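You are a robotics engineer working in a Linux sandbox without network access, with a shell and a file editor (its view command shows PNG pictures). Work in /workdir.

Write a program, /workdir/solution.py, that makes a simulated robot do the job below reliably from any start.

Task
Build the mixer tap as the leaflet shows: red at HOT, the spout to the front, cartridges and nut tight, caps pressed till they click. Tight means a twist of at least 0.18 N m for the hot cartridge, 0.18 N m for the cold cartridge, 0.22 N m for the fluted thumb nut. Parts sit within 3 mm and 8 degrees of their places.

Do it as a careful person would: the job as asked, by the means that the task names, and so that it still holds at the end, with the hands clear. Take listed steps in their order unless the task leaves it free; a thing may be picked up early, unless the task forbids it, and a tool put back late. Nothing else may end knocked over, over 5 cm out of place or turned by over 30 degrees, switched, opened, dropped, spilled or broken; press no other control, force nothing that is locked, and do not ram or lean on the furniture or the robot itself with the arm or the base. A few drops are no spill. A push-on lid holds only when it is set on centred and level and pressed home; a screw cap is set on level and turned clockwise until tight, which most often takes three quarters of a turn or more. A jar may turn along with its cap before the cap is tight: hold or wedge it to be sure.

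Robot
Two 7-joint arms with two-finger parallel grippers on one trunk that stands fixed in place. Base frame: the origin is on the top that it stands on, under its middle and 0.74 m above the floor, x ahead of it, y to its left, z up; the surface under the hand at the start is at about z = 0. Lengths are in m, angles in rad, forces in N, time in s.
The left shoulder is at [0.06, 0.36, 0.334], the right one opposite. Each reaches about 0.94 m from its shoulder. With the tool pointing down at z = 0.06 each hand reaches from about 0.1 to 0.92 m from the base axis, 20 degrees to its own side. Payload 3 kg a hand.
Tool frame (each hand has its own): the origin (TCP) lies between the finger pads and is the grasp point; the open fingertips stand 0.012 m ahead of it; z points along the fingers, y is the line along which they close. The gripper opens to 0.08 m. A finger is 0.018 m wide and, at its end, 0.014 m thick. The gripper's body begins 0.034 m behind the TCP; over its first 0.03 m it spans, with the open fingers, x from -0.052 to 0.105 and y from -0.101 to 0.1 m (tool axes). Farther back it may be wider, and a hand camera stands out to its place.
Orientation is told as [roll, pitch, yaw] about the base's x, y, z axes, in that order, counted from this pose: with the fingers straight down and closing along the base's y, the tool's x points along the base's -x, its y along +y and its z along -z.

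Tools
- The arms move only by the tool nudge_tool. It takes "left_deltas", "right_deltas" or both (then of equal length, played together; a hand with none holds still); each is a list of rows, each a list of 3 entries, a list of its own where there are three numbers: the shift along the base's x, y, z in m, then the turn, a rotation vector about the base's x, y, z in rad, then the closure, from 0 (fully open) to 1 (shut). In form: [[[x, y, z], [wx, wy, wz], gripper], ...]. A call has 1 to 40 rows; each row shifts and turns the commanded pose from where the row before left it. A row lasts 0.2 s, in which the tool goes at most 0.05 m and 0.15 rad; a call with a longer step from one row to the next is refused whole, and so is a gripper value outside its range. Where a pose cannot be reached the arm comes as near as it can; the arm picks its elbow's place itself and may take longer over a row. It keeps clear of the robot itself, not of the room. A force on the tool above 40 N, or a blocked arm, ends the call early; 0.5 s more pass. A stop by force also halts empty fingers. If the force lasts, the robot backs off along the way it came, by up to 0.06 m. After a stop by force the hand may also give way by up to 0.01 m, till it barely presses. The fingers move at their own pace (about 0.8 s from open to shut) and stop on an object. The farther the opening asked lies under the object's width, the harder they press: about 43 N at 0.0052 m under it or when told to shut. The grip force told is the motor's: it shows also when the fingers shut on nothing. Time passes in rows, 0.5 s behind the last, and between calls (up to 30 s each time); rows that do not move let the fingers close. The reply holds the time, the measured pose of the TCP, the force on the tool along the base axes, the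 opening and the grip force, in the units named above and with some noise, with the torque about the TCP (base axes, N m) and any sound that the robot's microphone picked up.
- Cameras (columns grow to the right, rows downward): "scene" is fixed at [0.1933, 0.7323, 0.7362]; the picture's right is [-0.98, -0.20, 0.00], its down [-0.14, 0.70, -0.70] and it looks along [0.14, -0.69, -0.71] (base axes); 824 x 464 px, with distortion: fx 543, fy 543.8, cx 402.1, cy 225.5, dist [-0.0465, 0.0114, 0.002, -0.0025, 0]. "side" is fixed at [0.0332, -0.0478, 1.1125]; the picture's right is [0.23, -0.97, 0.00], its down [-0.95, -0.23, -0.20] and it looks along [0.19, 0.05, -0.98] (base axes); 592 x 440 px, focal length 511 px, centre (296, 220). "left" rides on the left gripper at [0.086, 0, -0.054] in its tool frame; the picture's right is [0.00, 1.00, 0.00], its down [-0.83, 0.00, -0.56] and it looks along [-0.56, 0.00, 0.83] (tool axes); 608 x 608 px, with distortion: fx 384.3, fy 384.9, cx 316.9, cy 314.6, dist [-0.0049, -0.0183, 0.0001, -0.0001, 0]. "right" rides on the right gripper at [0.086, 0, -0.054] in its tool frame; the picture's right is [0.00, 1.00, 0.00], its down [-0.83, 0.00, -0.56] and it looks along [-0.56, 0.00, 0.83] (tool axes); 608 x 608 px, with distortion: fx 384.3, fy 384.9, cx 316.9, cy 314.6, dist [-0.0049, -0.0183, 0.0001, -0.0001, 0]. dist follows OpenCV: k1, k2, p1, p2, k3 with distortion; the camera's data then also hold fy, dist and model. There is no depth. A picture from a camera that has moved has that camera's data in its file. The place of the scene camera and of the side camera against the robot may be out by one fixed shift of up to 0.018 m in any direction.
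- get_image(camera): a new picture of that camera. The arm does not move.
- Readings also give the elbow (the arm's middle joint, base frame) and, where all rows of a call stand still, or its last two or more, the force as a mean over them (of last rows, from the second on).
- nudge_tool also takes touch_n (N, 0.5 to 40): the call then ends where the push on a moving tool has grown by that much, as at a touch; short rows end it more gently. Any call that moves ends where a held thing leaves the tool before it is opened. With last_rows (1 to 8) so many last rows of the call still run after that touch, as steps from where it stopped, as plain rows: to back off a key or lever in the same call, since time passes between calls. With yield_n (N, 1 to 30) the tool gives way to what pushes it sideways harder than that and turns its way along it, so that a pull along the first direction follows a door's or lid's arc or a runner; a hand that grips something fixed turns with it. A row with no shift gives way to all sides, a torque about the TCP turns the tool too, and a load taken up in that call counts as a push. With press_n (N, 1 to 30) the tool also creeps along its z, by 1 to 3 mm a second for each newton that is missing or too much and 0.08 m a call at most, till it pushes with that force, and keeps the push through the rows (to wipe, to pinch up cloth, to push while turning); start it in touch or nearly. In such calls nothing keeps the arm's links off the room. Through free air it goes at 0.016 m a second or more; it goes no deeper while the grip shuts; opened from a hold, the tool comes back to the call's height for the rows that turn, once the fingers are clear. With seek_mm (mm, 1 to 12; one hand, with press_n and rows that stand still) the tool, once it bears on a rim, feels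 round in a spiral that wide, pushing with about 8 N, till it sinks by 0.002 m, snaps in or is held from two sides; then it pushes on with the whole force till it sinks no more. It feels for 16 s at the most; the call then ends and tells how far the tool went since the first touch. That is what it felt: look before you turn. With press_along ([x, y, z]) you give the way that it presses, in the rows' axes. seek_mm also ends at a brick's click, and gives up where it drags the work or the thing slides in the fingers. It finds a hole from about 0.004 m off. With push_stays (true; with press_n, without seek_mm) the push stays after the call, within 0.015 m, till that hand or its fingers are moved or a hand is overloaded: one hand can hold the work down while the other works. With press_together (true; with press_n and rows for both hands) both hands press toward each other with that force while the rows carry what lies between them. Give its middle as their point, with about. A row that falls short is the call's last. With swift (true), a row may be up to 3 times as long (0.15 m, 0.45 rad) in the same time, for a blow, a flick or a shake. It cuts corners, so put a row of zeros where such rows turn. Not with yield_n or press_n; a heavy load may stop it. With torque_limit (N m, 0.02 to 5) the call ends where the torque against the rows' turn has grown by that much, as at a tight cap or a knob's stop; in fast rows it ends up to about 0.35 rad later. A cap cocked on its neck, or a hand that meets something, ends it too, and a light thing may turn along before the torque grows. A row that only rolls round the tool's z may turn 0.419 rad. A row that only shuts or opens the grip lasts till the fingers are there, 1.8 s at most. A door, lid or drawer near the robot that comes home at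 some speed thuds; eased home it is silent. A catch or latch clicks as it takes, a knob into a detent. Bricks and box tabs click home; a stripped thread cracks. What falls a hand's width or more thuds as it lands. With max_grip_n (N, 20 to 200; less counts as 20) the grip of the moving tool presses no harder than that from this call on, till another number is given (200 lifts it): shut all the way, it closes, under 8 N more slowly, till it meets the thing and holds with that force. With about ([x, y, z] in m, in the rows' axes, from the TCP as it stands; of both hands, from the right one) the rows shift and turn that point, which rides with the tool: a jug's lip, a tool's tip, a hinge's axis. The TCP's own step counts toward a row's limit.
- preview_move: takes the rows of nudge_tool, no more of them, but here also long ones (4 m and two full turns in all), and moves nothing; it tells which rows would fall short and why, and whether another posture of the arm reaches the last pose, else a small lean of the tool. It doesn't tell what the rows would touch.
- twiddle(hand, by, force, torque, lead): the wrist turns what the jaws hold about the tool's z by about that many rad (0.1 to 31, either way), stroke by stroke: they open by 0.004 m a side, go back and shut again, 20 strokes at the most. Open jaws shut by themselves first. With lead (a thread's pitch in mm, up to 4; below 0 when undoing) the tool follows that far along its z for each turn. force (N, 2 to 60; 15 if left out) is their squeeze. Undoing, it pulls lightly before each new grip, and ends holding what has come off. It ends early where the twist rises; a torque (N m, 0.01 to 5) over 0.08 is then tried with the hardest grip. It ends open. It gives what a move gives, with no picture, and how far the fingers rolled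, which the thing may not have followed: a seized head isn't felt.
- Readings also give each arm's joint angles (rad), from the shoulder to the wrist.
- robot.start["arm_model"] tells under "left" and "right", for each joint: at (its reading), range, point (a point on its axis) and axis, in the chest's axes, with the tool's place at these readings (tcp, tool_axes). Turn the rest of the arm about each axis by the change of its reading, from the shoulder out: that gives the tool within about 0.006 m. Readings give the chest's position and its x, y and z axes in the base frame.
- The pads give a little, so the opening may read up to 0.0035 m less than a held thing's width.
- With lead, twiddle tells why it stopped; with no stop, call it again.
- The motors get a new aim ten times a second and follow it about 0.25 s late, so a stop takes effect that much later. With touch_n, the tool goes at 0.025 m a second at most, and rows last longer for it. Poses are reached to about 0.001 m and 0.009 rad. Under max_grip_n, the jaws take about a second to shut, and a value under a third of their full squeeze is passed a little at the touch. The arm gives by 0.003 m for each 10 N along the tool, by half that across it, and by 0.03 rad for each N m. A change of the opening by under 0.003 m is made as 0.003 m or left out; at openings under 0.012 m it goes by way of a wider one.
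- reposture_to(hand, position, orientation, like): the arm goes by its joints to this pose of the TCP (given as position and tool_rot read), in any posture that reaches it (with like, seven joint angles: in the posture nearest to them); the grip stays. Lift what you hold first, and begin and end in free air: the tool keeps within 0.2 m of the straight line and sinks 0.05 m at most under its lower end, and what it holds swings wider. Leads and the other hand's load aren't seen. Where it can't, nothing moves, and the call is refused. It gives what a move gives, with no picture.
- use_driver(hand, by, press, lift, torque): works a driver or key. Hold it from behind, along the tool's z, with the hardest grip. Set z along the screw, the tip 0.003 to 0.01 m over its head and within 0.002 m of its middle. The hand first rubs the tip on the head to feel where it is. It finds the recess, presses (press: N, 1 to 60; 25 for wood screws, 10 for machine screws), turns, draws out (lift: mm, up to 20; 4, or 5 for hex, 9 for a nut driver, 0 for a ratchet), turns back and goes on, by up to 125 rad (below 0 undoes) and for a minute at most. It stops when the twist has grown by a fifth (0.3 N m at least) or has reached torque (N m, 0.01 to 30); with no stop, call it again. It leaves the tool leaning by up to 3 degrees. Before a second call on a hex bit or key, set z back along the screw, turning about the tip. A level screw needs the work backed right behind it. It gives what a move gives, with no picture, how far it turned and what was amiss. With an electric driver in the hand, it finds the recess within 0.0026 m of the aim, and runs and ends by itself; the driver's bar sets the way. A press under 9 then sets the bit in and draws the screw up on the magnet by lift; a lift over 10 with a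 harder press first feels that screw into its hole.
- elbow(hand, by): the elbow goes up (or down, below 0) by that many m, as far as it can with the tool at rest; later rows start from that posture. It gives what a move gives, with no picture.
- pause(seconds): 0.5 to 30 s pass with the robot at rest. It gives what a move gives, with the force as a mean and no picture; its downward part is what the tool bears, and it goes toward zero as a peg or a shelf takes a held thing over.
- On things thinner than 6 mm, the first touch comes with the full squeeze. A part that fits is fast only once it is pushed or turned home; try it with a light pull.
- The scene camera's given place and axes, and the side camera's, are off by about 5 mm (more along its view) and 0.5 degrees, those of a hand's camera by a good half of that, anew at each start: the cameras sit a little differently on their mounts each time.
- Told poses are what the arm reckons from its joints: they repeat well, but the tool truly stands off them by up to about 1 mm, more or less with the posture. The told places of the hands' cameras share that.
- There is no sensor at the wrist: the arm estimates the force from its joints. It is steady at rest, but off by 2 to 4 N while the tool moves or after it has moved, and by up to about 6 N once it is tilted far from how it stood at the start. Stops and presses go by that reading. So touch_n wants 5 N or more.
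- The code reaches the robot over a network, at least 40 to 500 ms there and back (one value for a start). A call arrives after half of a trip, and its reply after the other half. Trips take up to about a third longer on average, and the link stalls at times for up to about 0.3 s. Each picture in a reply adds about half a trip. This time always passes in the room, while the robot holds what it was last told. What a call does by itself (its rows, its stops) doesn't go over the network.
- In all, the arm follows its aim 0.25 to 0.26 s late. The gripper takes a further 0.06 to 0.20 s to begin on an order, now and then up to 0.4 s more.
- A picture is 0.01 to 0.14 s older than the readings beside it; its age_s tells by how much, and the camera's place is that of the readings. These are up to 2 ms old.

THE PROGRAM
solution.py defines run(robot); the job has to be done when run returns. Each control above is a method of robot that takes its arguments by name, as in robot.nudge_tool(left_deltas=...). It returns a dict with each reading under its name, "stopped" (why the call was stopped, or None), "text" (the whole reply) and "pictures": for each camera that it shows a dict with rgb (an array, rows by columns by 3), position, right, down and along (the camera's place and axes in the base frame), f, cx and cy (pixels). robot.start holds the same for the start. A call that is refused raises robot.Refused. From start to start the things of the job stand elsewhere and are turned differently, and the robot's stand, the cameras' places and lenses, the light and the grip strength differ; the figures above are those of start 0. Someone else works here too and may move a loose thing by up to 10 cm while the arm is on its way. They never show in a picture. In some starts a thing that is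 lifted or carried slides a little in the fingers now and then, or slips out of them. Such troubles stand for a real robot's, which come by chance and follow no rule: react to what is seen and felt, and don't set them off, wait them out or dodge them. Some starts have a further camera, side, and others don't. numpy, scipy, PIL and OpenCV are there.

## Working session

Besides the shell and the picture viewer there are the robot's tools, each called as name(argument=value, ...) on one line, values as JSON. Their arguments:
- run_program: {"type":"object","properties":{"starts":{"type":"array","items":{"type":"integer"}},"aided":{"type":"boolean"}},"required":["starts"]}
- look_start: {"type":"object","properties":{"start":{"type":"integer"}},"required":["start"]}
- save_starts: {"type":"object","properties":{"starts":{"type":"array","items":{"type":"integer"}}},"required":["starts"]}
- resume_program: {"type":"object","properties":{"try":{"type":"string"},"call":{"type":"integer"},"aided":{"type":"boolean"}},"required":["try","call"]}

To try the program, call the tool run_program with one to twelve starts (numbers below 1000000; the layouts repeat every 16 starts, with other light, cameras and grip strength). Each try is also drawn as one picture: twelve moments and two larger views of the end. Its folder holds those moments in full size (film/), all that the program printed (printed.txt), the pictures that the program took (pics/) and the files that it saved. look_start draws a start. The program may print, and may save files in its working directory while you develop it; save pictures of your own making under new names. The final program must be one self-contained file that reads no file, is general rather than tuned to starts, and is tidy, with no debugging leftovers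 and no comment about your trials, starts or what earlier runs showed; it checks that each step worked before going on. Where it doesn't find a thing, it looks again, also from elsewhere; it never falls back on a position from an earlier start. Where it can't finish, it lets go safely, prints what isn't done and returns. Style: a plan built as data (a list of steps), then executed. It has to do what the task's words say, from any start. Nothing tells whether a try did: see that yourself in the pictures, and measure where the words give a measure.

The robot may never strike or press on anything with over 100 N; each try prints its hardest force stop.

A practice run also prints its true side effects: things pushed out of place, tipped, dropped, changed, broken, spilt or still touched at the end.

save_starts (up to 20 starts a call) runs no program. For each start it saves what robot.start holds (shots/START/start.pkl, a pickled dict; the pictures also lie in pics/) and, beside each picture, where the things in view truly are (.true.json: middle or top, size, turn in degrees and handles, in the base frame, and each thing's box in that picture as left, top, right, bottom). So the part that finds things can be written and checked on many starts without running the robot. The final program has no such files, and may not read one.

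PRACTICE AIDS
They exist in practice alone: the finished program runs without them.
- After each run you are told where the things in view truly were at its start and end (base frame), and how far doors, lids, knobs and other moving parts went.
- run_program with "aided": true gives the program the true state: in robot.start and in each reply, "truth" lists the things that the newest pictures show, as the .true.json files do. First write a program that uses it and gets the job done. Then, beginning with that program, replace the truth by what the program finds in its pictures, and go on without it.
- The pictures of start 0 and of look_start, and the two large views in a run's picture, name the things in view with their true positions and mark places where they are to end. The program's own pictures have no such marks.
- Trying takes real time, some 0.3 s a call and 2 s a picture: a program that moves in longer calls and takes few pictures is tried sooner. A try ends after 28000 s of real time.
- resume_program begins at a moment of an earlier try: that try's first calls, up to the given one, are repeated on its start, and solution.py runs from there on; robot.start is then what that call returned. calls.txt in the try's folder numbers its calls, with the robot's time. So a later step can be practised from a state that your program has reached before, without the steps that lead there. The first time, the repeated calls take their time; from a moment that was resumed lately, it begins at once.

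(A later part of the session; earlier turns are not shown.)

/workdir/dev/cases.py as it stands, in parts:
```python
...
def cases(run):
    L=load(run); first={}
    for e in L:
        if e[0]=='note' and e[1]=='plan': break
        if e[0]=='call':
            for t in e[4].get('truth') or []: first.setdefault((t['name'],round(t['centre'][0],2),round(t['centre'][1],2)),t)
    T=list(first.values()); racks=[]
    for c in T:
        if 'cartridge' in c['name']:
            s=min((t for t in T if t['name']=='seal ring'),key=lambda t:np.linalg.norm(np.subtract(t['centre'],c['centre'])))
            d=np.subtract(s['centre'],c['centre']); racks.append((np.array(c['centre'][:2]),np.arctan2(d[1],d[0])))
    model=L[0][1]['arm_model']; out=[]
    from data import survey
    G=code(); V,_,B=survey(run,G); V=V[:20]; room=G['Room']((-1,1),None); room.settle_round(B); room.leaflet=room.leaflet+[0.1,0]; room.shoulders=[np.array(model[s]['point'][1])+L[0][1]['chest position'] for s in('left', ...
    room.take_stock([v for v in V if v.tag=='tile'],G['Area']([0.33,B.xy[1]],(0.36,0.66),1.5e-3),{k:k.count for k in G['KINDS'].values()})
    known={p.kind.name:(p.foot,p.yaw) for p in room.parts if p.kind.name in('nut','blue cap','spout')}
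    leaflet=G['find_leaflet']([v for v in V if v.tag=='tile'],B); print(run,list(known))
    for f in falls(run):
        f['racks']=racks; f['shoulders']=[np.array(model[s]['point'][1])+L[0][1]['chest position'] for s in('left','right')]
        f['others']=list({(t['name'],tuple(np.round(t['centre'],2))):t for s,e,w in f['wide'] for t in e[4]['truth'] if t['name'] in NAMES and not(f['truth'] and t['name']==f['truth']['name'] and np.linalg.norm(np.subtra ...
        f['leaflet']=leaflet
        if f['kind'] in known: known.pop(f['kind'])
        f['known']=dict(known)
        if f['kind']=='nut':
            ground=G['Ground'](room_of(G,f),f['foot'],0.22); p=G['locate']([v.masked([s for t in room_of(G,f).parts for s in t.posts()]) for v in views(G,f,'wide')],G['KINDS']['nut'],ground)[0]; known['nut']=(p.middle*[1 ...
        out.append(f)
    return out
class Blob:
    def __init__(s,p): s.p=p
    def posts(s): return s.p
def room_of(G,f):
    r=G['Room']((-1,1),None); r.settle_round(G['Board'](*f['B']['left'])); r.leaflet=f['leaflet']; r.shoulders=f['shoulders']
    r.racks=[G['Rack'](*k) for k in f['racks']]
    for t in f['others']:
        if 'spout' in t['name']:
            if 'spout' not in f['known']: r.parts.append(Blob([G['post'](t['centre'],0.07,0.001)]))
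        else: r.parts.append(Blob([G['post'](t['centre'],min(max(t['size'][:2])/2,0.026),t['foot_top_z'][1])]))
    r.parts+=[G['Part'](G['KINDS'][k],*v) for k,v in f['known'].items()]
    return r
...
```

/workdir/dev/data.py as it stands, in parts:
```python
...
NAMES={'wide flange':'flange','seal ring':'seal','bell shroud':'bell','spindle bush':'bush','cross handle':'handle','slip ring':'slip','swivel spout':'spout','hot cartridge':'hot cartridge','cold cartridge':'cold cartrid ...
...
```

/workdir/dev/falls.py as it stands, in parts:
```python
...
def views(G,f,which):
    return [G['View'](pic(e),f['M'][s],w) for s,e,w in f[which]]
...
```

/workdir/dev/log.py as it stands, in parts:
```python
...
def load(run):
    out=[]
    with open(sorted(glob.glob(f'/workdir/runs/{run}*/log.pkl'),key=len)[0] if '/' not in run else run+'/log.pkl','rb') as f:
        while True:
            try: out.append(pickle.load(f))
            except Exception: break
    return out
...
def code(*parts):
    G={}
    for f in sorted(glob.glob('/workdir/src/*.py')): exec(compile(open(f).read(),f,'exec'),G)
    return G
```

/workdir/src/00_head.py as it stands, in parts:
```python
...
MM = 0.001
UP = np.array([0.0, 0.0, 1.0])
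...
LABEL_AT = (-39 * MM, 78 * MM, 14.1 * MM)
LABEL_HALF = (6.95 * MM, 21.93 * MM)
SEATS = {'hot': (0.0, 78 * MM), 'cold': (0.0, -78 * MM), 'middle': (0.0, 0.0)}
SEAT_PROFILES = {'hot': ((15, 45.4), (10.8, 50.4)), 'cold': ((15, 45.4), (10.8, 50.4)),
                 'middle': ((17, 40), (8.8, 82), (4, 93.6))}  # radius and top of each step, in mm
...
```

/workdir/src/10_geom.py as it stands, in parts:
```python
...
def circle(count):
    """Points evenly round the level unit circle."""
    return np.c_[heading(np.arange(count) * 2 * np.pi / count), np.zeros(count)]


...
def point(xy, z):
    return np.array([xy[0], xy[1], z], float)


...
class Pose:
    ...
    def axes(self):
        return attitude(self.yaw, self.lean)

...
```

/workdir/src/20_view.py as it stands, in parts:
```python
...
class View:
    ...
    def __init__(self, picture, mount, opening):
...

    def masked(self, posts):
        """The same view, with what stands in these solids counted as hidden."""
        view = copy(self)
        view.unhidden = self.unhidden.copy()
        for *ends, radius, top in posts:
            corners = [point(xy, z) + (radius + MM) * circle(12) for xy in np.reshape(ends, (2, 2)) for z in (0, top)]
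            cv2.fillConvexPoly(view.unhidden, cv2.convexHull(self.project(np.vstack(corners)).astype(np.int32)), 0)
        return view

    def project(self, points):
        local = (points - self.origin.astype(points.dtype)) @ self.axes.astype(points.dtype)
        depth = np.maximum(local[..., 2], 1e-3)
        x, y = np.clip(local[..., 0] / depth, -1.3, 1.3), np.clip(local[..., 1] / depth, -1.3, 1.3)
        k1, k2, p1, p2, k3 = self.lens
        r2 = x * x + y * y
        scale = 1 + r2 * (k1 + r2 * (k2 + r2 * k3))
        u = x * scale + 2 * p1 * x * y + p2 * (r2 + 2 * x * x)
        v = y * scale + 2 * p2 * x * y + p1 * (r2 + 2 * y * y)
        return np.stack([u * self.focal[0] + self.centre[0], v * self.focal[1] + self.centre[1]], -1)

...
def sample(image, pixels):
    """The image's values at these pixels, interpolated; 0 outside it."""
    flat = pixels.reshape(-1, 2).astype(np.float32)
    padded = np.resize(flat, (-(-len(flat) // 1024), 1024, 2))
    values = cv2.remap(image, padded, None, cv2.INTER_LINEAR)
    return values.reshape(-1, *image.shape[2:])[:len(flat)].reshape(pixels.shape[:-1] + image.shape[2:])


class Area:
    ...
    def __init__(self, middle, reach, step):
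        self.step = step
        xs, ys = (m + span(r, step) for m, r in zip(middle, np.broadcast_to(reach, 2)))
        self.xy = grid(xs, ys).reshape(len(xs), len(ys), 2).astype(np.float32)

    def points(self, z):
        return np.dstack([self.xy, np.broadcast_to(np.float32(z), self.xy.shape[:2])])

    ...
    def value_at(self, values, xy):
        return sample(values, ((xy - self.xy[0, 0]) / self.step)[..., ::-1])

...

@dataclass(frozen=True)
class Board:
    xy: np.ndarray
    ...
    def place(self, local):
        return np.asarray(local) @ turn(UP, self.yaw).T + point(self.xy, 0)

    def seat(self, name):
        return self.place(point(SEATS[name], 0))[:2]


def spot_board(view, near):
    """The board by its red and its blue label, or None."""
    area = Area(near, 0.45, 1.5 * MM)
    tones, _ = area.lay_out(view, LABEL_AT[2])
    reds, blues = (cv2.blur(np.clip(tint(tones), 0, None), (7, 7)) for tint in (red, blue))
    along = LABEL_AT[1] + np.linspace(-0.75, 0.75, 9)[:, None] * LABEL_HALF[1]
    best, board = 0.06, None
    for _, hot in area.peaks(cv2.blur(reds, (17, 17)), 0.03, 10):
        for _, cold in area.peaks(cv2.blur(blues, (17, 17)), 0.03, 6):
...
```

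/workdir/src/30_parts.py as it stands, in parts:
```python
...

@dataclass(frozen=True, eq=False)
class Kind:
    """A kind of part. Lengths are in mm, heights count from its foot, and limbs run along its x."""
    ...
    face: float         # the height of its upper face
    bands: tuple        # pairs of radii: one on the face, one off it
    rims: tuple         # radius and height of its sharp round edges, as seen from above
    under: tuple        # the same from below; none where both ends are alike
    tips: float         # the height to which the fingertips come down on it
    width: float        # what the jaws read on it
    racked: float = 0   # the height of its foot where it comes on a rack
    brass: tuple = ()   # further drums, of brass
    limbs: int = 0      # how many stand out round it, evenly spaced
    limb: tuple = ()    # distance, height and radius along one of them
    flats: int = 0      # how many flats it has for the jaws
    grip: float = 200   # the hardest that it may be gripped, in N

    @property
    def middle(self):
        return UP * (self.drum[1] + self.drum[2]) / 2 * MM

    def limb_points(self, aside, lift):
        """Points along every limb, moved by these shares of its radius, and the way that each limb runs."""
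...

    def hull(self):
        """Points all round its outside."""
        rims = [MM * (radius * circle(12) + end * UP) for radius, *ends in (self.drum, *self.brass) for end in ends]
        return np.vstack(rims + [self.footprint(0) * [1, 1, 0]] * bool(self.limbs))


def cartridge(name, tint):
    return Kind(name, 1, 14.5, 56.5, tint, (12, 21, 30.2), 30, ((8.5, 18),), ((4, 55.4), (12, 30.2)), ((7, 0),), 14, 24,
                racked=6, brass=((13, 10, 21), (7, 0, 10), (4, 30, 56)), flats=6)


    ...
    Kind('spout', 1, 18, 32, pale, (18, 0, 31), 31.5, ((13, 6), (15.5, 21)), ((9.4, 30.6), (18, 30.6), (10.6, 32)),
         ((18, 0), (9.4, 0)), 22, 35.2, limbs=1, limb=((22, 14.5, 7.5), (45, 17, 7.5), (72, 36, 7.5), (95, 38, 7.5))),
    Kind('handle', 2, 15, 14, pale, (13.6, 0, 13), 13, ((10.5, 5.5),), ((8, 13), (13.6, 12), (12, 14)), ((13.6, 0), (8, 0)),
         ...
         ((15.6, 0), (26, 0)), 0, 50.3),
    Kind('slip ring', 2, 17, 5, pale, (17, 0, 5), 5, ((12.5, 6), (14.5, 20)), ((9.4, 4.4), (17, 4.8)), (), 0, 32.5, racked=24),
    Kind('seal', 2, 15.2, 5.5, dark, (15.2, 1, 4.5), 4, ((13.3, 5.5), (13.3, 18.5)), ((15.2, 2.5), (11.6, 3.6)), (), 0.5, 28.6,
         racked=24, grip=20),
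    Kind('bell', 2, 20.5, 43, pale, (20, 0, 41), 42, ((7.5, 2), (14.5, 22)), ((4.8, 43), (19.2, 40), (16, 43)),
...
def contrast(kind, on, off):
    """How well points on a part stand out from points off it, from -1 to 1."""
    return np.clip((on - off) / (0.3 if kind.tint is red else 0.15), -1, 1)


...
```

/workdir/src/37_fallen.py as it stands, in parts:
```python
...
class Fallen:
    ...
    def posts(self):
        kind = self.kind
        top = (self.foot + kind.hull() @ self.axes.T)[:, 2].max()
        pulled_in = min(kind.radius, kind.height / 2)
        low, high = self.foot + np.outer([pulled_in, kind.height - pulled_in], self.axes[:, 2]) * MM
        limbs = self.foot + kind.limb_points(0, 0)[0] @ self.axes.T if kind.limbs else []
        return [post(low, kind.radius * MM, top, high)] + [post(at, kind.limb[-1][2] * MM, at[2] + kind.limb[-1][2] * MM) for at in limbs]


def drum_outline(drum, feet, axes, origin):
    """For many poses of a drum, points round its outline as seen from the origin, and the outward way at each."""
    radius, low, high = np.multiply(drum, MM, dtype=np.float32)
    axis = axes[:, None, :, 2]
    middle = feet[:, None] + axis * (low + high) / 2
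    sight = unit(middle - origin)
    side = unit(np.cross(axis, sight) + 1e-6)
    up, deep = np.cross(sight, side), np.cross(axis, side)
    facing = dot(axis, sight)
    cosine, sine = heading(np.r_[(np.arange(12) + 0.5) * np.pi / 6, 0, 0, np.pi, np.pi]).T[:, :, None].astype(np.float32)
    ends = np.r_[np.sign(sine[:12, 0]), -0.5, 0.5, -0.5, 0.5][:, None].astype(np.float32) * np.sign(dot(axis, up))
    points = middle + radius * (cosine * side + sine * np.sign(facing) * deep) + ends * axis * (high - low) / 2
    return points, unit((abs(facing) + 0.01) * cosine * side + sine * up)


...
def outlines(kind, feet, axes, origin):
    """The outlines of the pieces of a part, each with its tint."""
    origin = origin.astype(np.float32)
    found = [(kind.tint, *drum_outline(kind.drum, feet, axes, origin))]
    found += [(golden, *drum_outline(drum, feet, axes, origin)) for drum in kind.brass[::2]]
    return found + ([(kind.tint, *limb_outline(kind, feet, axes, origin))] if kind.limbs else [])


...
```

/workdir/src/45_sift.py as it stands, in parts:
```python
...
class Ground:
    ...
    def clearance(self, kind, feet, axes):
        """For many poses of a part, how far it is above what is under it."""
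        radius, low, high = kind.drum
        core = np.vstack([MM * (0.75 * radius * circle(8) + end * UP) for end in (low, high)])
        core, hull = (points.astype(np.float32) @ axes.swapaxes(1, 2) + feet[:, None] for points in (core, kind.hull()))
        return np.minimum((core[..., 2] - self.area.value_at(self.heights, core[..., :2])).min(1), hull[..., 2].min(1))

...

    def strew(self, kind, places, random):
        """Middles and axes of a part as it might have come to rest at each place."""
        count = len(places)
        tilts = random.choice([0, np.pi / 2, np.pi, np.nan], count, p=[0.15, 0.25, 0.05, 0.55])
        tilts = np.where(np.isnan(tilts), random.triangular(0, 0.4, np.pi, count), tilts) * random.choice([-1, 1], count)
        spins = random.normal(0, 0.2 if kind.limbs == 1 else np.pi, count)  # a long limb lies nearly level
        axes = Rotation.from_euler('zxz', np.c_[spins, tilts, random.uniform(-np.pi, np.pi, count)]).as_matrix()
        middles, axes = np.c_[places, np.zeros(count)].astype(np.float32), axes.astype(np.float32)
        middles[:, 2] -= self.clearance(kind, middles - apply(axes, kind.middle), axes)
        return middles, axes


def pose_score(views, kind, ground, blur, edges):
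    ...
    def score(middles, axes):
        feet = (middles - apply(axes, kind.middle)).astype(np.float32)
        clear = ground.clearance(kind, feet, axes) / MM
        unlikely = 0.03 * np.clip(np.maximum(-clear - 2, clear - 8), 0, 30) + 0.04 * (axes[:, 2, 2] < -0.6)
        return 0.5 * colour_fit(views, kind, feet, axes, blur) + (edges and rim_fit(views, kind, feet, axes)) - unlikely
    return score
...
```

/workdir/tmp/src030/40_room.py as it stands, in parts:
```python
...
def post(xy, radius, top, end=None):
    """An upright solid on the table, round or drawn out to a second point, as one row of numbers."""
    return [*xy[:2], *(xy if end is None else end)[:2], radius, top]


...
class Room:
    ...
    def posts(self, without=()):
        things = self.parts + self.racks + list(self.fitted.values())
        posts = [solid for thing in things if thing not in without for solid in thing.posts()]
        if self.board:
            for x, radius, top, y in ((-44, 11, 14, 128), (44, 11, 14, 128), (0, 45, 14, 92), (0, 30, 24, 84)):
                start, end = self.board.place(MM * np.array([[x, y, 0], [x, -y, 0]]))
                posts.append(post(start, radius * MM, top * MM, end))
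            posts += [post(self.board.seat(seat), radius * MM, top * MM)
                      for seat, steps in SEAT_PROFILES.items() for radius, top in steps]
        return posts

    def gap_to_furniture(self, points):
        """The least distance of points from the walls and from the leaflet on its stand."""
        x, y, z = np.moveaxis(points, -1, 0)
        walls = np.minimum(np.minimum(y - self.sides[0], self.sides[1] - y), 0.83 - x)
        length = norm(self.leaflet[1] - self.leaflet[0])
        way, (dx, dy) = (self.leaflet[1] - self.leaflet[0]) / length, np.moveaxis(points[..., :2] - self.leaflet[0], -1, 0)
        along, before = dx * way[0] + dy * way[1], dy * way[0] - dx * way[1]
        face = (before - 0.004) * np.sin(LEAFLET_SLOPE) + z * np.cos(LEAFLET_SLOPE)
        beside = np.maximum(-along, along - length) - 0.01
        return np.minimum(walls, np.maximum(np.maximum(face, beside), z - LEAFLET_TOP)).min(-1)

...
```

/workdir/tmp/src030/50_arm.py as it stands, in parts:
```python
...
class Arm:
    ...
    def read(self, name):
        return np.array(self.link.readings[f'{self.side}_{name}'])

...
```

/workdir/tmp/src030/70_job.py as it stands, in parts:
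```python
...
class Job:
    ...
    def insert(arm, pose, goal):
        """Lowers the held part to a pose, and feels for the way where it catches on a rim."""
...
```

View /workdir/tmp/a.png

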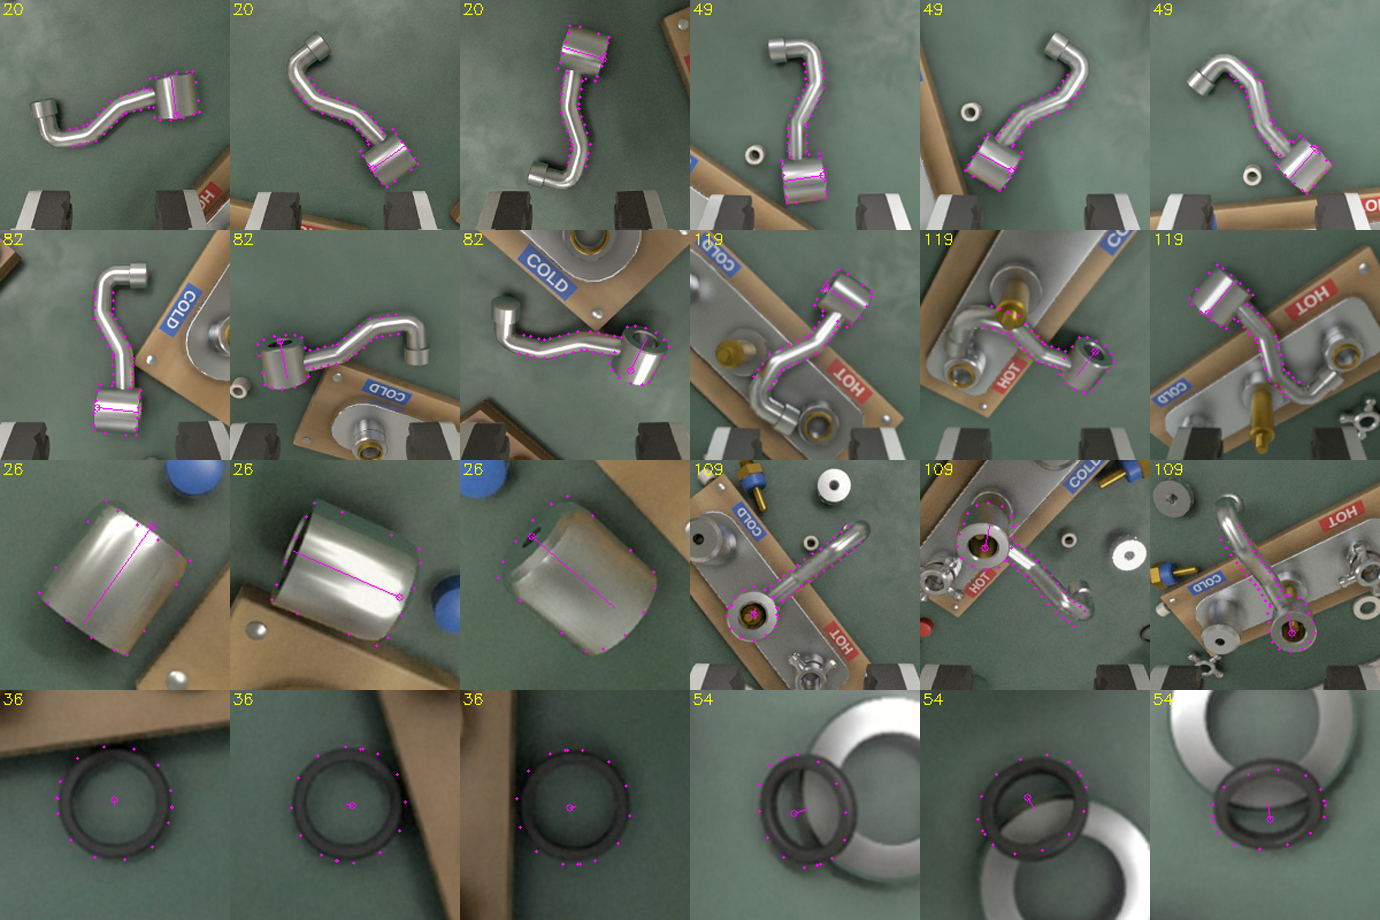

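```bash
cd /workdir && python - <<'E'
p='/workdir/src/30_parts.py'; s=open(p).read()
old=s[s.index("    def hull(self):"):s.index("def cartridge(")]
new='''    def balls(self):
        """The middles and radii of balls that make up its limbs."""
        found = [[x, 0, z, radius] for x, z, radius in self.nozzle] * np.full((1, 4), MM) if self.nozzle else np.zeros((0, 4))
        if self.limbs:
            core, side = (self.limb_points(aside, 0)[0][1::2] for aside in (0, 1))
            found = np.vstack([found, np.c_[core, norm(side - core, axis=1)]])
        return found[:, :3], found[:, 3]

    @lru_cache(None)
    def hull(self, share=1.0):
        """Points all round its outside, or round this share of its thickness."""
        rims = [MM * (share * radius * circle(12) + end * UP) for radius, *ends in (self.drum, *self.brass) for end in ends]
        return np.vstack(rims + [at + share * radius * np.r_[np.eye(3), -np.eye(3)] for at, radius in zip(*self.balls())])


'''
s=s.replace(old,new)
s=s.replace("    flats: int = 0 ","    nozzle: tuple = ()  # the same for what hangs from its end\n    flats: int = 0 ")
s=s.replace("(95, 38, 7.5))),","(95, 38, 7.5)),\n         nozzle=((108, 10, 9.5), (107, 30, 8))),")
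s=s.replace("(15.2, 1, 4.5)","(14.8, 2, 3.5)")
open(p,'w').write(s)

p='/workdir/src/37_fallen.py'; s=open(p).read()
old=s[s.index("        top = (self.foot + kind.hull()"):s.index("def drum_outline")]
new='''        posts = [post(at, radius, at[2] + radius) for at, radius in zip(self.foot + kind.balls()[0] @ self.axes.T, kind.balls()[1])]
        for radius, low, high in np.multiply((kind.drum, *kind.brass), MM):
            ends = self.foot + np.outer([low, high], self.axes[:, 2])
            flat = radius * np.sin(self.tilt)
            inward = min(flat, (high - low) / 2) * self.axes[:, 2]
            posts.append(post(ends[0] + inward, radius, ends[:, 2].max() + flat, ends[1] - inward))
        return posts


'''
s=s.replace(old,new)
open(p,'w').write(s)

p='/workdir/src/20_view.py'; s=open(p).read()
old=s[s.index("    def masked("):s.index("    def project(")]
new='''    def veiled(self, posts, share):
        """The same view, in which what stands in these solids counts only by that share."""
        view, veil = copy(self), np.ones_like(self.unhidden)
        for *ends, radius, top in posts:
            corners = [point(xy, z) + (radius + MM) * circle(12) for xy in np.reshape(ends, (2, 2)) for z in (0, top)]
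            cv2.fillConvexPoly(veil, cv2.convexHull(self.project(np.vstack(corners)).astype(np.int32)), share)
        view.unhidden = self.unhidden * veil
        return view

'''
s=s.replace(old,new)
open(p,'w').write(s)

p='/workdir/src/45_sift.py'; s=open(p).read()
old=s[s.index("        radius, low, high = kind.drum"):s.index("    def strew")]
new='''        core, hull = (kind.hull(share).astype(np.float32) @ axes.swapaxes(1, 2) + feet[:, None] for share in (0.75, 1))
        return np.minimum((core[..., 2] - self.area.value_at(self.heights, core[..., :2])).min(1), hull[..., 2].min(1))

    def tinted_places(self, views, kind):
        """The places round which all views that show them have much of a part's colour; the more, the less known."""
        size, shares = int(2 * kind.drum[0] * MM / self.area.step), []
        for view in views:
            pixels = view.project(self.area.points(self.heights + min(kind.drum[0], kind.height / 2) * MM))
            values, seen = sample(view.tinted(kind.tint), pixels), sample(view.unhidden, pixels)
            if seen.any():
                standing_out = contrast(kind, values, np.median(values[seen > 0])) > 0.7
                shares.append(np.where(seen > 0, cv2.blur(standing_out * seen, (size, size)), 2))
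        least = np.min(shares + [np.full(self.heights.shape, 2)], 0)
        return self.area.xy[self.open & (least > 0.1) & (least < 2)]

'''
s=s.replace(old,new)
s=s.replace("""        unlikely = 0.03 * np.clip(np.maximum(-clear - 2, clear - 8), 0, 30) + 0.04 * (axes[:, 2, 2] < -0.6)
""","""        sunk, upright = -clear - (12 if kind.brass else 2), axes[:, 2, 2]
        unlikely = 0.03 * np.clip(np.maximum(sunk, clear - 8), 0, 30) + 0.04 * (upright < -0.6)
        unlikely += 0.15 * (kind.height < 0.5 * kind.radius) * (abs(upright) < 0.4)
""")
open(p,'w').write(s)

p='/workdir/src/40_room.py'; s=open(p).read()
s=s.replace('''    def gap_to_furniture(self, points):''','''    def discounted(self, views, kind):
        """Views in which to look for a part of this kind: what is known there counts little, and its like not at all."""
        things = self.parts + list(self.fitted.values())
        labels = [post(ends[0], LABEL_HALF[0] + MM, LABEL_AT[2], ends[1]) for ends in
                  (self.board.place(np.multiply(LABEL_AT, [1, side, 1]) + [[0, -0.018, 0], [0, 0.018, 0]]) for side in (1, -1))]
        known = labels + self.board.posts()[3:] + [solid for thing in things + self.mirages for solid in thing.posts()]
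        like = [solid for thing in things if thing.kind is kind for solid in thing.posts()]
        return [view.veiled(known, 0.4).veiled(like, 0) for view in views]

    def gap_to_furniture(self, points):''')
old=s[s.index("        posts = [solid for thing in things if thing not in without"):s.index("    def discounted")]
s=s.replace(old,'''        return [solid for thing in things + [self.board] * bool(self.board) if thing not in without for solid in thing.posts()]

''')
open(p,'w').write(s)
p='/workdir/src/20_view.py'; s=open(p).read()
s=s.replace('''@dataclass(frozen=True)
class Board:''','''@dataclass(frozen=True, eq=False)
class Board:''')
s=s.replace('''        return self.place(point(SEATS[name], 0))[:2]
''','''        return self.place(point(SEATS[name], 0))[:2]

    def posts(self):
        """The wood in three strips, the plate, and the steps of the seats."""
        posts = []
        for x, radius, top, y in ((-44, 11, 14, 128), (44, 11, 14, 128), (0, 45, 14, 92), (0, 30, 24, 84)):
            start, end = self.place(MM * np.array([[x, y, 0], [x, -y, 0]]))
            posts.append(post(start, radius * MM, top * MM, end))
        return posts + [post(self.seat(seat), radius * MM, top * MM)
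                        for seat, steps in SEAT_PROFILES.items() for radius, top in steps]
''')
open(p,'w').write(s)

p='/workdir/dev/cases.py'; s=open(p).read()
s=s.replace("def __init__(s,p): s.p=p","def __init__(s,p,kind=None): s.p=p; s.kind=kind")
s=s.replace("t['foot_top_z'][1])]))","t['foot_top_z'][1])],G['KINDS'].get(NAMES[t['name']])))")
s=s.replace("v.masked([s for t in room_of(G,f).parts for s in t.posts()])","v.veiled([s for t in room_of(G,f).parts for s in t.posts()],0)")
open(p,'w').write(s)
E
cat > dev/evalfall.py <<'E'
import sys,time; sys.path.insert(0,'/workdir/dev')
from cases import *
from multiprocessing import Pool
cv2.setNumThreads(1)
G=code(); C=pickle.load(open('/workdir/tmp/cases.pkl','rb'))
def mid(p):
    h=p.foot+p.kind.hull()@p.axes.T
    return (h.min(0)+h.max(0))/2
def one(i):
    f=C[i]; kind=G['KINDS'][f['kind']]; t=f['truth']; t0=time.time()
    room=room_of(G,f); ground=G['Ground'](room,f['foot'],0.22)
    V=views(G,f,'close'); W=views(G,f,'wide')
    found=G['locate'](room.discounted(W[:1]+V[1:] if len(V)==3 else W,kind),kind,ground); t1=time.time()
    lim=25 if kind.limbs==1 else 12
    s=f"{i:3d} {f['run'][9:]:>2} {f['kind']:14} z{t['foot_top_z'][0]*1e3:3.0f} t{t['tilt']:3d} |"; best=None; D=room.discounted(V,kind); out=[]
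    for p in found[:3]:
        q=G['inspect'](D,p,ground); e=np.linalg.norm(mid(q)-t['centre'])*1e3
        if e<lim and best is None:
            best=q; dt=np.degrees(q.tilt)-t['tilt']
            if not kind.under: dt=min(dt,180-np.degrees(q.tilt)-t['tilt'],key=abs)
            s+=f" [{p.score:.2f}>{q.score:.2f} e{e:4.1f} dt{dt:3.0f}{' BAD' if abs(dt)>10 else ''}]"
        elif e>=lim: s+=f" {p.score:.2f}>{q.score:.2f}"; out.append(q.score)
    if best is None: s+=' MISS'
    elif best.score<max(out+[0]): s+=' BEATEN'
    return s, [(p.foot,p.axes,p.score) for p in found], best and (best.foot,best.axes,best.score)
if __name__=='__main__':
    a=sys.argv[1] if len(sys.argv)>1 else ''
    I=[int(x) for x in a.split(',')] if a[:1].isdigit() else [i for i,f in enumerate(C) if f['truth'] and any(k in f['kind'] for k in a.split(','))]
    if len(sys.argv)>2: I=[i for i in I if C[i]['truth']['tilt'] not in(0,180) or C[i]['truth']['foot_top_z'][0]>0.002 or i%4==0]
    I.sort(key=lambda i:C[i]['kind'].split()[-1]); R={}
    with Pool(2) as P:
        for i,(s,found,best) in zip(I,P.imap(one,I)): print(s,flush=True); R[i]=found,best
    pickle.dump(R,open('/workdir/tmp/evalfall.pkl','wb'))
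E
export OMP_NUM_THREADS=1 OPENBLAS_NUM_THREADS=1; time python dev/evalfall.py bell,bush,cartridge,handle,seal,spout,cap,flange,slip hard; cp tmp/evalfall.pkl tmp/evalall.pkl
```

```text
 26  3 bell           z -8 t 90 | [0.82>0.83 e 1.2 dt -2] 0.49>0.54 0.45>0.39
 32  4 bell           z  0 t  0 | [1.15>1.16 e 2.6 dt  1] 0.52>0.51 0.50>0.60
 68  7 bell           z 27 t 26 | 0.52>0.59 0.50>0.50 0.48>0.38 MISS
 73  7 bell           z -8 t 90 | [0.64>0.85 e 2.3 dt  4] 0.51>0.48 0.44>0.48
 80  8 bell           z  0 t  0 | [1.15>1.13 e 3.3 dt  3] 0.69>0.80 0.52>0.48
108 10 bell           z 24 t  0 | 0.48>0.50 [0.44>0.45 e 6.2 dt101 BAD] 0.42>0.44 BEATEN
110 10 bell           z -7 t 90 | [0.67>0.91 e 3.1 dt -0] 0.55>0.57
124 14 bell           z -5 t 90 | [0.54>0.60 e 5.5 dt-89 BAD]
  0  1 bush           z  0 t  0 | [1.36>1.36 e 0.9 dt  1] 0.62>0.64 0.61>0.39
 25  3 bush           z -3 t 90 | [0.93>0.88 e 0.9 dt-77 BAD] 0.60>0.47 0.58>0.44
 37  4 bush           z 10 t 88 | [1.16>1.18 e 0.8 dt  1] 0.66>0.62 0.60>0.49
 40  4 bush           z 21 t 90 | 0.64>0.61 [0.63>0.68 e 2.5 dt-19 BAD] 0.54>0.54
 52  6 bush           z  0 t  0 | [1.35>1.35 e 0.8 dt  3] 0.70>0.76 0.57>0.47
 72  7 bush           z  0 t  0 | [1.35>1.35 e 0.7 dt  3] 0.65>0.68 0.61>0.60
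 83  8 bush           z -3 t 90 | [1.18>1.22 e 0.4 dt -0] 0.65>0.65 0.64>0.66
 84  8 bush           z -2 t 90 | [0.99>1.14 e 1.0 dt  2] 0.63>0.58 0.50>0.54
104 10 bush           z  0 t180 | [1.30>1.30 e 0.8 dt -1] 0.56>0.47 0.52>0.39
106 10 bush           z -3 t 90 | [1.09>1.11 e 1.1 dt -1] 0.68>0.68 0.65>0.54
112 14 bush           z  0 t  0 | [1.34>1.35 e 1.2 dt  5] 0.61>0.58 0.56>0.46
113 14 bush           z  0 t 90 | [1.17>1.14 e 0.7 dt  3] 0.59>0.60 0.54>0.51
 24  3 red cap        z  0 t  0 | [1.28>1.29 e 1.2 dt  3] 0.52>0.67 0.48>0.51
 41  4 red cap        z -3 t 90 | [1.10>1.08 e 1.6 dt  1] 0.47>0.37 0.45>0.41
 76  7 red cap        z  0 t  0 | [1.25>1.25 e 1.0 dt  1] 0.56>0.57 0.42>0.40
 94  8 red cap        z -3 t 90 | [1.15>1.17 e 0.7 dt -2] 0.46>0.44 0.44>0.48
116 14 red cap        z  0 t  0 | [1.27>1.27 e 1.3 dt  4] 0.50>0.45 0.44>0.42
 18  3 hot cartridge  z-12 t111 | [0.86>0.88 e 3.3 dt  2] 0.61>0.64 0.38>0.40
 29  3 cold cartridge z 16 t  0 | [0.94>0.98 e 1.4 dt  1] 0.46>0.50
 42  4 hot cartridge  z 45 t  0 | [0.70>0.72 e 1.1 dt  1] 0.33>0.31
 45  4 cold cartridge z-12 t108 | [0.74>0.80 e 2.6 dt -4] 0.32>0.31
 56  6 cold cartridge z -6 t 90 | [0.96>1.04 e 1.8 dt -1]
 75  7 cold cartridge z 45 t  0 | [0.59>0.61 e 1.2 dt  1] 0.38>0.40 0.29>0.34
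 91  8 hot cartridge  z 16 t  0 | [1.02>1.03 e 1.5 dt  0]
 93  8 cold cartridge z -8 t 93 | [0.88>0.88 e 2.0 dt  1] 0.28>0.23
 96 10 cold cartridge z -6 t 90 | [0.95>0.96 e 3.1 dt -1] 0.50>0.58
103 10 hot cartridge  z -8 t 93 | [0.89>0.93 e 4.1 dt  2] 0.46>0.52 0.36>0.47
 19  3 flange         z -2 t 16 | [1.06>1.14 e 0.7 dt  5] 0.38>0.34 0.35>0.34
 28  3 flange         z  0 t  0 | [1.20>1.18 e 0.6 dt  2] 0.47>0.48 0.44>0.45
 88  8 flange         z  0 t  0 | [1.18>1.21 e 0.4 dt  2] 0.44>0.35
  2  1 handle         z-11 t 26 | [1.08>1.07 e 0.7 dt  3] 0.42>0.44
 69  7 handle         z 14 t  0 | [0.95>1.02 e 0.5 dt  2] 0.58>0.53 0.58>0.57
105 10 handle         z 50 t  0 | 0.58>0.45 0.55>0.53 [0.54>0.53 e 0.8 dt  3]
 44  4 slip ring      z  0 t  0 | [1.36>1.36 e 0.9 dt  1] 0.74>0.66 0.60>0.61
 55  6 slip ring      z -3 t146 | [1.31>1.32 e 0.5 dt -0] 0.47>0.47 0.45>0.53
 70  7 slip ring      z -3 t 29 | 0.77>0.72 [0.68>0.71 e 1.1 dt  7] 0.65>0.69 BEATEN
 81  8 slip ring      z 12 t158 | [1.14>1.14 e 0.4 dt -5] 0.73>0.68 0.72>0.63
 98 10 slip ring      z 16 t  0 | [1.37>1.37 e 1.6 dt  7] 0.50>0.39 0.48>0.48
122 14 slip ring      z 13 t 27 | [1.33>1.33 e 2.3 dt -5] 0.55>0.53 0.52>0.47
 36  4 seal           z  0 t  0 | [0.93>0.93 e 4.4 dt 29 BAD] 0.87>0.90 0.81>0.83
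 54  6 seal           z -4 t 34 | [0.93>0.96 e 3.9 dt -2] 0.71>0.74 0.67>0.68
 65  7 seal           z 14 t 17 | [1.05>1.09 e 1.3 dt 11 BAD] 0.82>0.80 0.82>0.77
 77  8 seal           z 21 t  8 | [1.25>1.26 e 0.1 dt  2] 0.59>0.59 0.58>0.57
 92  8 seal           z  0 t  0 | [1.09>1.15 e 3.6 dt  7] 0.84>0.86 0.70>0.71
100 10 seal           z -5 t 52 | [1.10>1.13 e 0.3 dt -5] 0.82>0.89 0.63>0.62
114 14 seal           z 46 t  0 | [0.78>0.78 e 0.5 dt  2] 0.77>0.78 0.76>0.57 BEATEN
 20  3 spout          z -8 t 90 | [0.89>1.00 e 7.6 dt  3]
 43  4 spout          z -1 t 13 | [0.97>0.96 e10.2 dt  2]
 49  6 spout          z -8 t 90 | [0.82>1.01 e 8.5 dt  5]
 82  8 spout          z-13 t 99 | [0.87>0.95 e 8.6 dt -1]
109 10 spout          z 46 t 13 | [0.58>0.58 e 4.4 dt  4]
119 14 spout          z -3 t 79 | [0.73>0.78 e10.2 dt -0]
real	5m6.056s
user	9m54.716s
sys	0m5.555s
```

```bash
cd /workdir && python - <<'E'
p='/workdir/src/30_parts.py'; s=open(p).read()
s=s.replace("    limbs: int = 0 ","    hole: float = 0     # the radius of the hole through a thin ring\n    limbs: int = 0 ")
s=s.replace("(), 0, 32.5, racked=24),","(), 0, 32.5,\n         racked=24, hole=9.4),")
s=s.replace("racked=24, grip=20)","racked=24, hole=11.6, grip=20)")
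open(p,'w').write(s)
p='/workdir/src/37_fallen.py'; s=open(p).read()
s=s.replace("""    found = [(kind.tint, *drum_outline(kind.drum, feet, axes, origin))]
""","""    drums = [kind.drum] + [(-kind.hole, *kind.drum[1:])] * bool(kind.hole)
    found = [(kind.tint, *drum_outline(drum, feet, axes, origin)) for drum in drums]
""")
s=s.replace('''the origin, and the outward way at each."""''','''the origin, and the outward way at each.

    A radius below 0 stands for a hole.
    """''')
open(p,'w').write(s)
p='/workdir/src/40_room.py'; s=open(p).read()
s=s.replace("def discounted(self, views, kind):","def discounted(self, views, kind, share):").replace("view.veiled(known, 0.4)","view.veiled(known, share)").replace("what is known there counts little, and its like not at all","known things count by that share, its like not at all")
open(p,'w').write(s)
p='/workdir/dev/evalfall.py'; s=open(p).read()
s=s.replace("else W,kind)","else W,kind,0.5)").replace("D=room.discounted(V,kind)","D=room.discounted(V,kind,0.9); D2=room.discounted(V,kind,0.5)")
s=s.replace("e=np.linalg.norm(mid(q)-t['centre'])*1e3\n","e=np.linalg.norm(mid(q)-t['centre'])*1e3\n        u=q.score; q.score=G['pose_score'](D2,kind,ground,0.6,True)(np.float32(q.middle)[None],q.axes[None])[0]\n")
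s=s.replace("{p.score:.2f}>{q.score:.2f}","{p.score:.2f}>{u:.2f}/{q.score:.2f}")
open(p,'w').write(s)
E
export OMP_NUM_THREADS=1 OPENBLAS_NUM_THREADS=1; time python dev/evalfall.py 26,68,73,80,108,110,124,25,40,52,24,18,75,19,105,69,44,70,81,98,36,54,65,77,92,100,114,38,109,119; cp tmp/evalfall.pkl tmp/evalall.pkl
```

```text
 26  3 bell           z -8 t 90 | [0.81>0.83/0.83 e 0.8 dt -2] 0.50>0.45/0.29
 68  7 bell           z 27 t 26 | 0.56>0.70/0.60 0.51>0.58/0.47 0.51>0.59/0.48 MISS
 73  7 bell           z -8 t 90 | [0.68>0.86/0.86 e 2.1 dt  4] 0.52>0.47/0.47 0.46>0.50/0.50
 80  8 bell           z  0 t  0 | [1.13>1.13/1.13 e 2.9 dt  3] 0.66>0.84/0.81 0.53>0.49/0.49
108 10 bell           z 24 t  0 | 0.50>0.64/0.64 [0.46>0.57/0.46 e 7.0 dt 84 BAD] 0.45>0.59/0.43 BEATEN
110 10 bell           z -7 t 90 | [0.68>0.90/0.90 e 1.8 dt  0] 0.62>0.79/0.61 0.41>0.59/0.44
124 14 bell           z -5 t 90 | [0.57>0.64/0.59 e 4.1 dt 89 BAD]
 25  3 bush           z -3 t 90 | [0.93>0.88/0.88 e 1.0 dt-77 BAD] 0.61>0.80/0.59 0.60>0.77/0.54
 40  4 bush           z 21 t 90 | [0.73>0.97/0.74 e 1.1 dt  2] 0.66>0.61/0.61 0.51>0.41/0.41
 52  6 bush           z  0 t  0 | [1.35>1.35/1.35 e 0.8 dt  3] 0.70>0.75/0.75 0.60>0.65/0.50
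 24  3 red cap        z  0 t  0 | [1.28>1.29/1.29 e 1.2 dt  4] 0.57>0.86/0.64 0.50>0.51/0.51
 18  3 hot cartridge  z-12 t111 | [0.86>0.88/0.88 e 3.0 dt  3] 0.52>0.63/0.63
 75  7 cold cartridge z 45 t  0 | [0.66>0.92/0.69 e 1.6 dt  1] 0.38>0.40/0.40 0.34>0.45/0.37
 19  3 flange         z -2 t 16 | [1.05>1.17/1.15 e 0.6 dt  5] 0.38>0.48/0.36
105 10 handle         z 50 t  0 | [0.59>0.72/0.57 e 0.5 dt  4] 0.59>0.45/0.45 0.53>0.54/0.44
 69  7 handle         z 14 t  0 | [0.96>1.05/1.03 e 0.5 dt  2] 0.58>0.52/0.52 0.48>0.57/0.57
 44  4 slip ring      z  0 t  0 | [1.37>1.37/1.37 e 0.9 dt  1] 0.70>0.57/0.57 0.65>0.62/0.62
 70  7 slip ring      z -3 t 29 | [0.80>1.12/0.83 e 1.4 dt  1] 0.75>0.83/0.73 0.55>0.64/0.53
 81  8 slip ring      z 12 t158 | [1.20>1.24/1.20 e 0.5 dt -0] 0.71>0.54/0.54 0.70>0.70/0.70
 98 10 slip ring      z 16 t  0 | [1.38>1.38/1.38 e 1.5 dt  7] 0.53>0.53/0.53 0.51>0.52/0.52
 36  4 seal           z  0 t  0 | [0.91>0.90/0.90 e 2.7 dt 29 BAD] 0.71>0.86/0.70 0.66>0.87/0.63
 54  6 seal           z -4 t 34 | [0.72>0.81/0.70 e 3.2 dt -4] 0.68>0.93/0.69 0.62>0.36/0.36
 65  7 seal           z 14 t 17 | [1.02>1.02/1.02 e 2.3 dt  2] 0.73>0.87/0.70 0.60>0.62/0.62
 77  8 seal           z 21 t  8 | [1.19>1.19/1.19 e 1.1 dt  1] 0.60>0.78/0.64 0.53>0.54/0.54
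 92  8 seal           z  0 t  0 | [0.91>0.89/0.89 e 3.7 dt 12 BAD] 0.66>0.68/0.68 0.56>0.55/0.55
100 10 seal           z -5 t 52 | [0.77>0.79/0.79 e 1.3 dt -4] 0.69>0.80/0.67 0.57>0.59/0.56
114 14 seal           z 46 t  0 | [0.88>1.18/0.87 e 1.1 dt  5] 0.58>0.61/0.61 0.48>0.48/0.48
 38  4 seal           z  0 t  0 | [1.02>0.97/0.97 e 0.9 dt 15 BAD] 0.56>0.61/0.61 0.48>0.77/0.57
109 10 spout          z 46 t 13 | [0.64>0.94/0.86 e 8.9 dt  2]
119 14 spout          z -3 t 79 | [0.64>0.82/0.79 e 9.7 dt -0]
real	2m47.378s
user	5m18.292s
sys	0m6.704s
```

```bash
cd /workdir && python dev/visfall.py 25,124,36,38,92,100,54,110 c evalall
```

```text
(no output)
```

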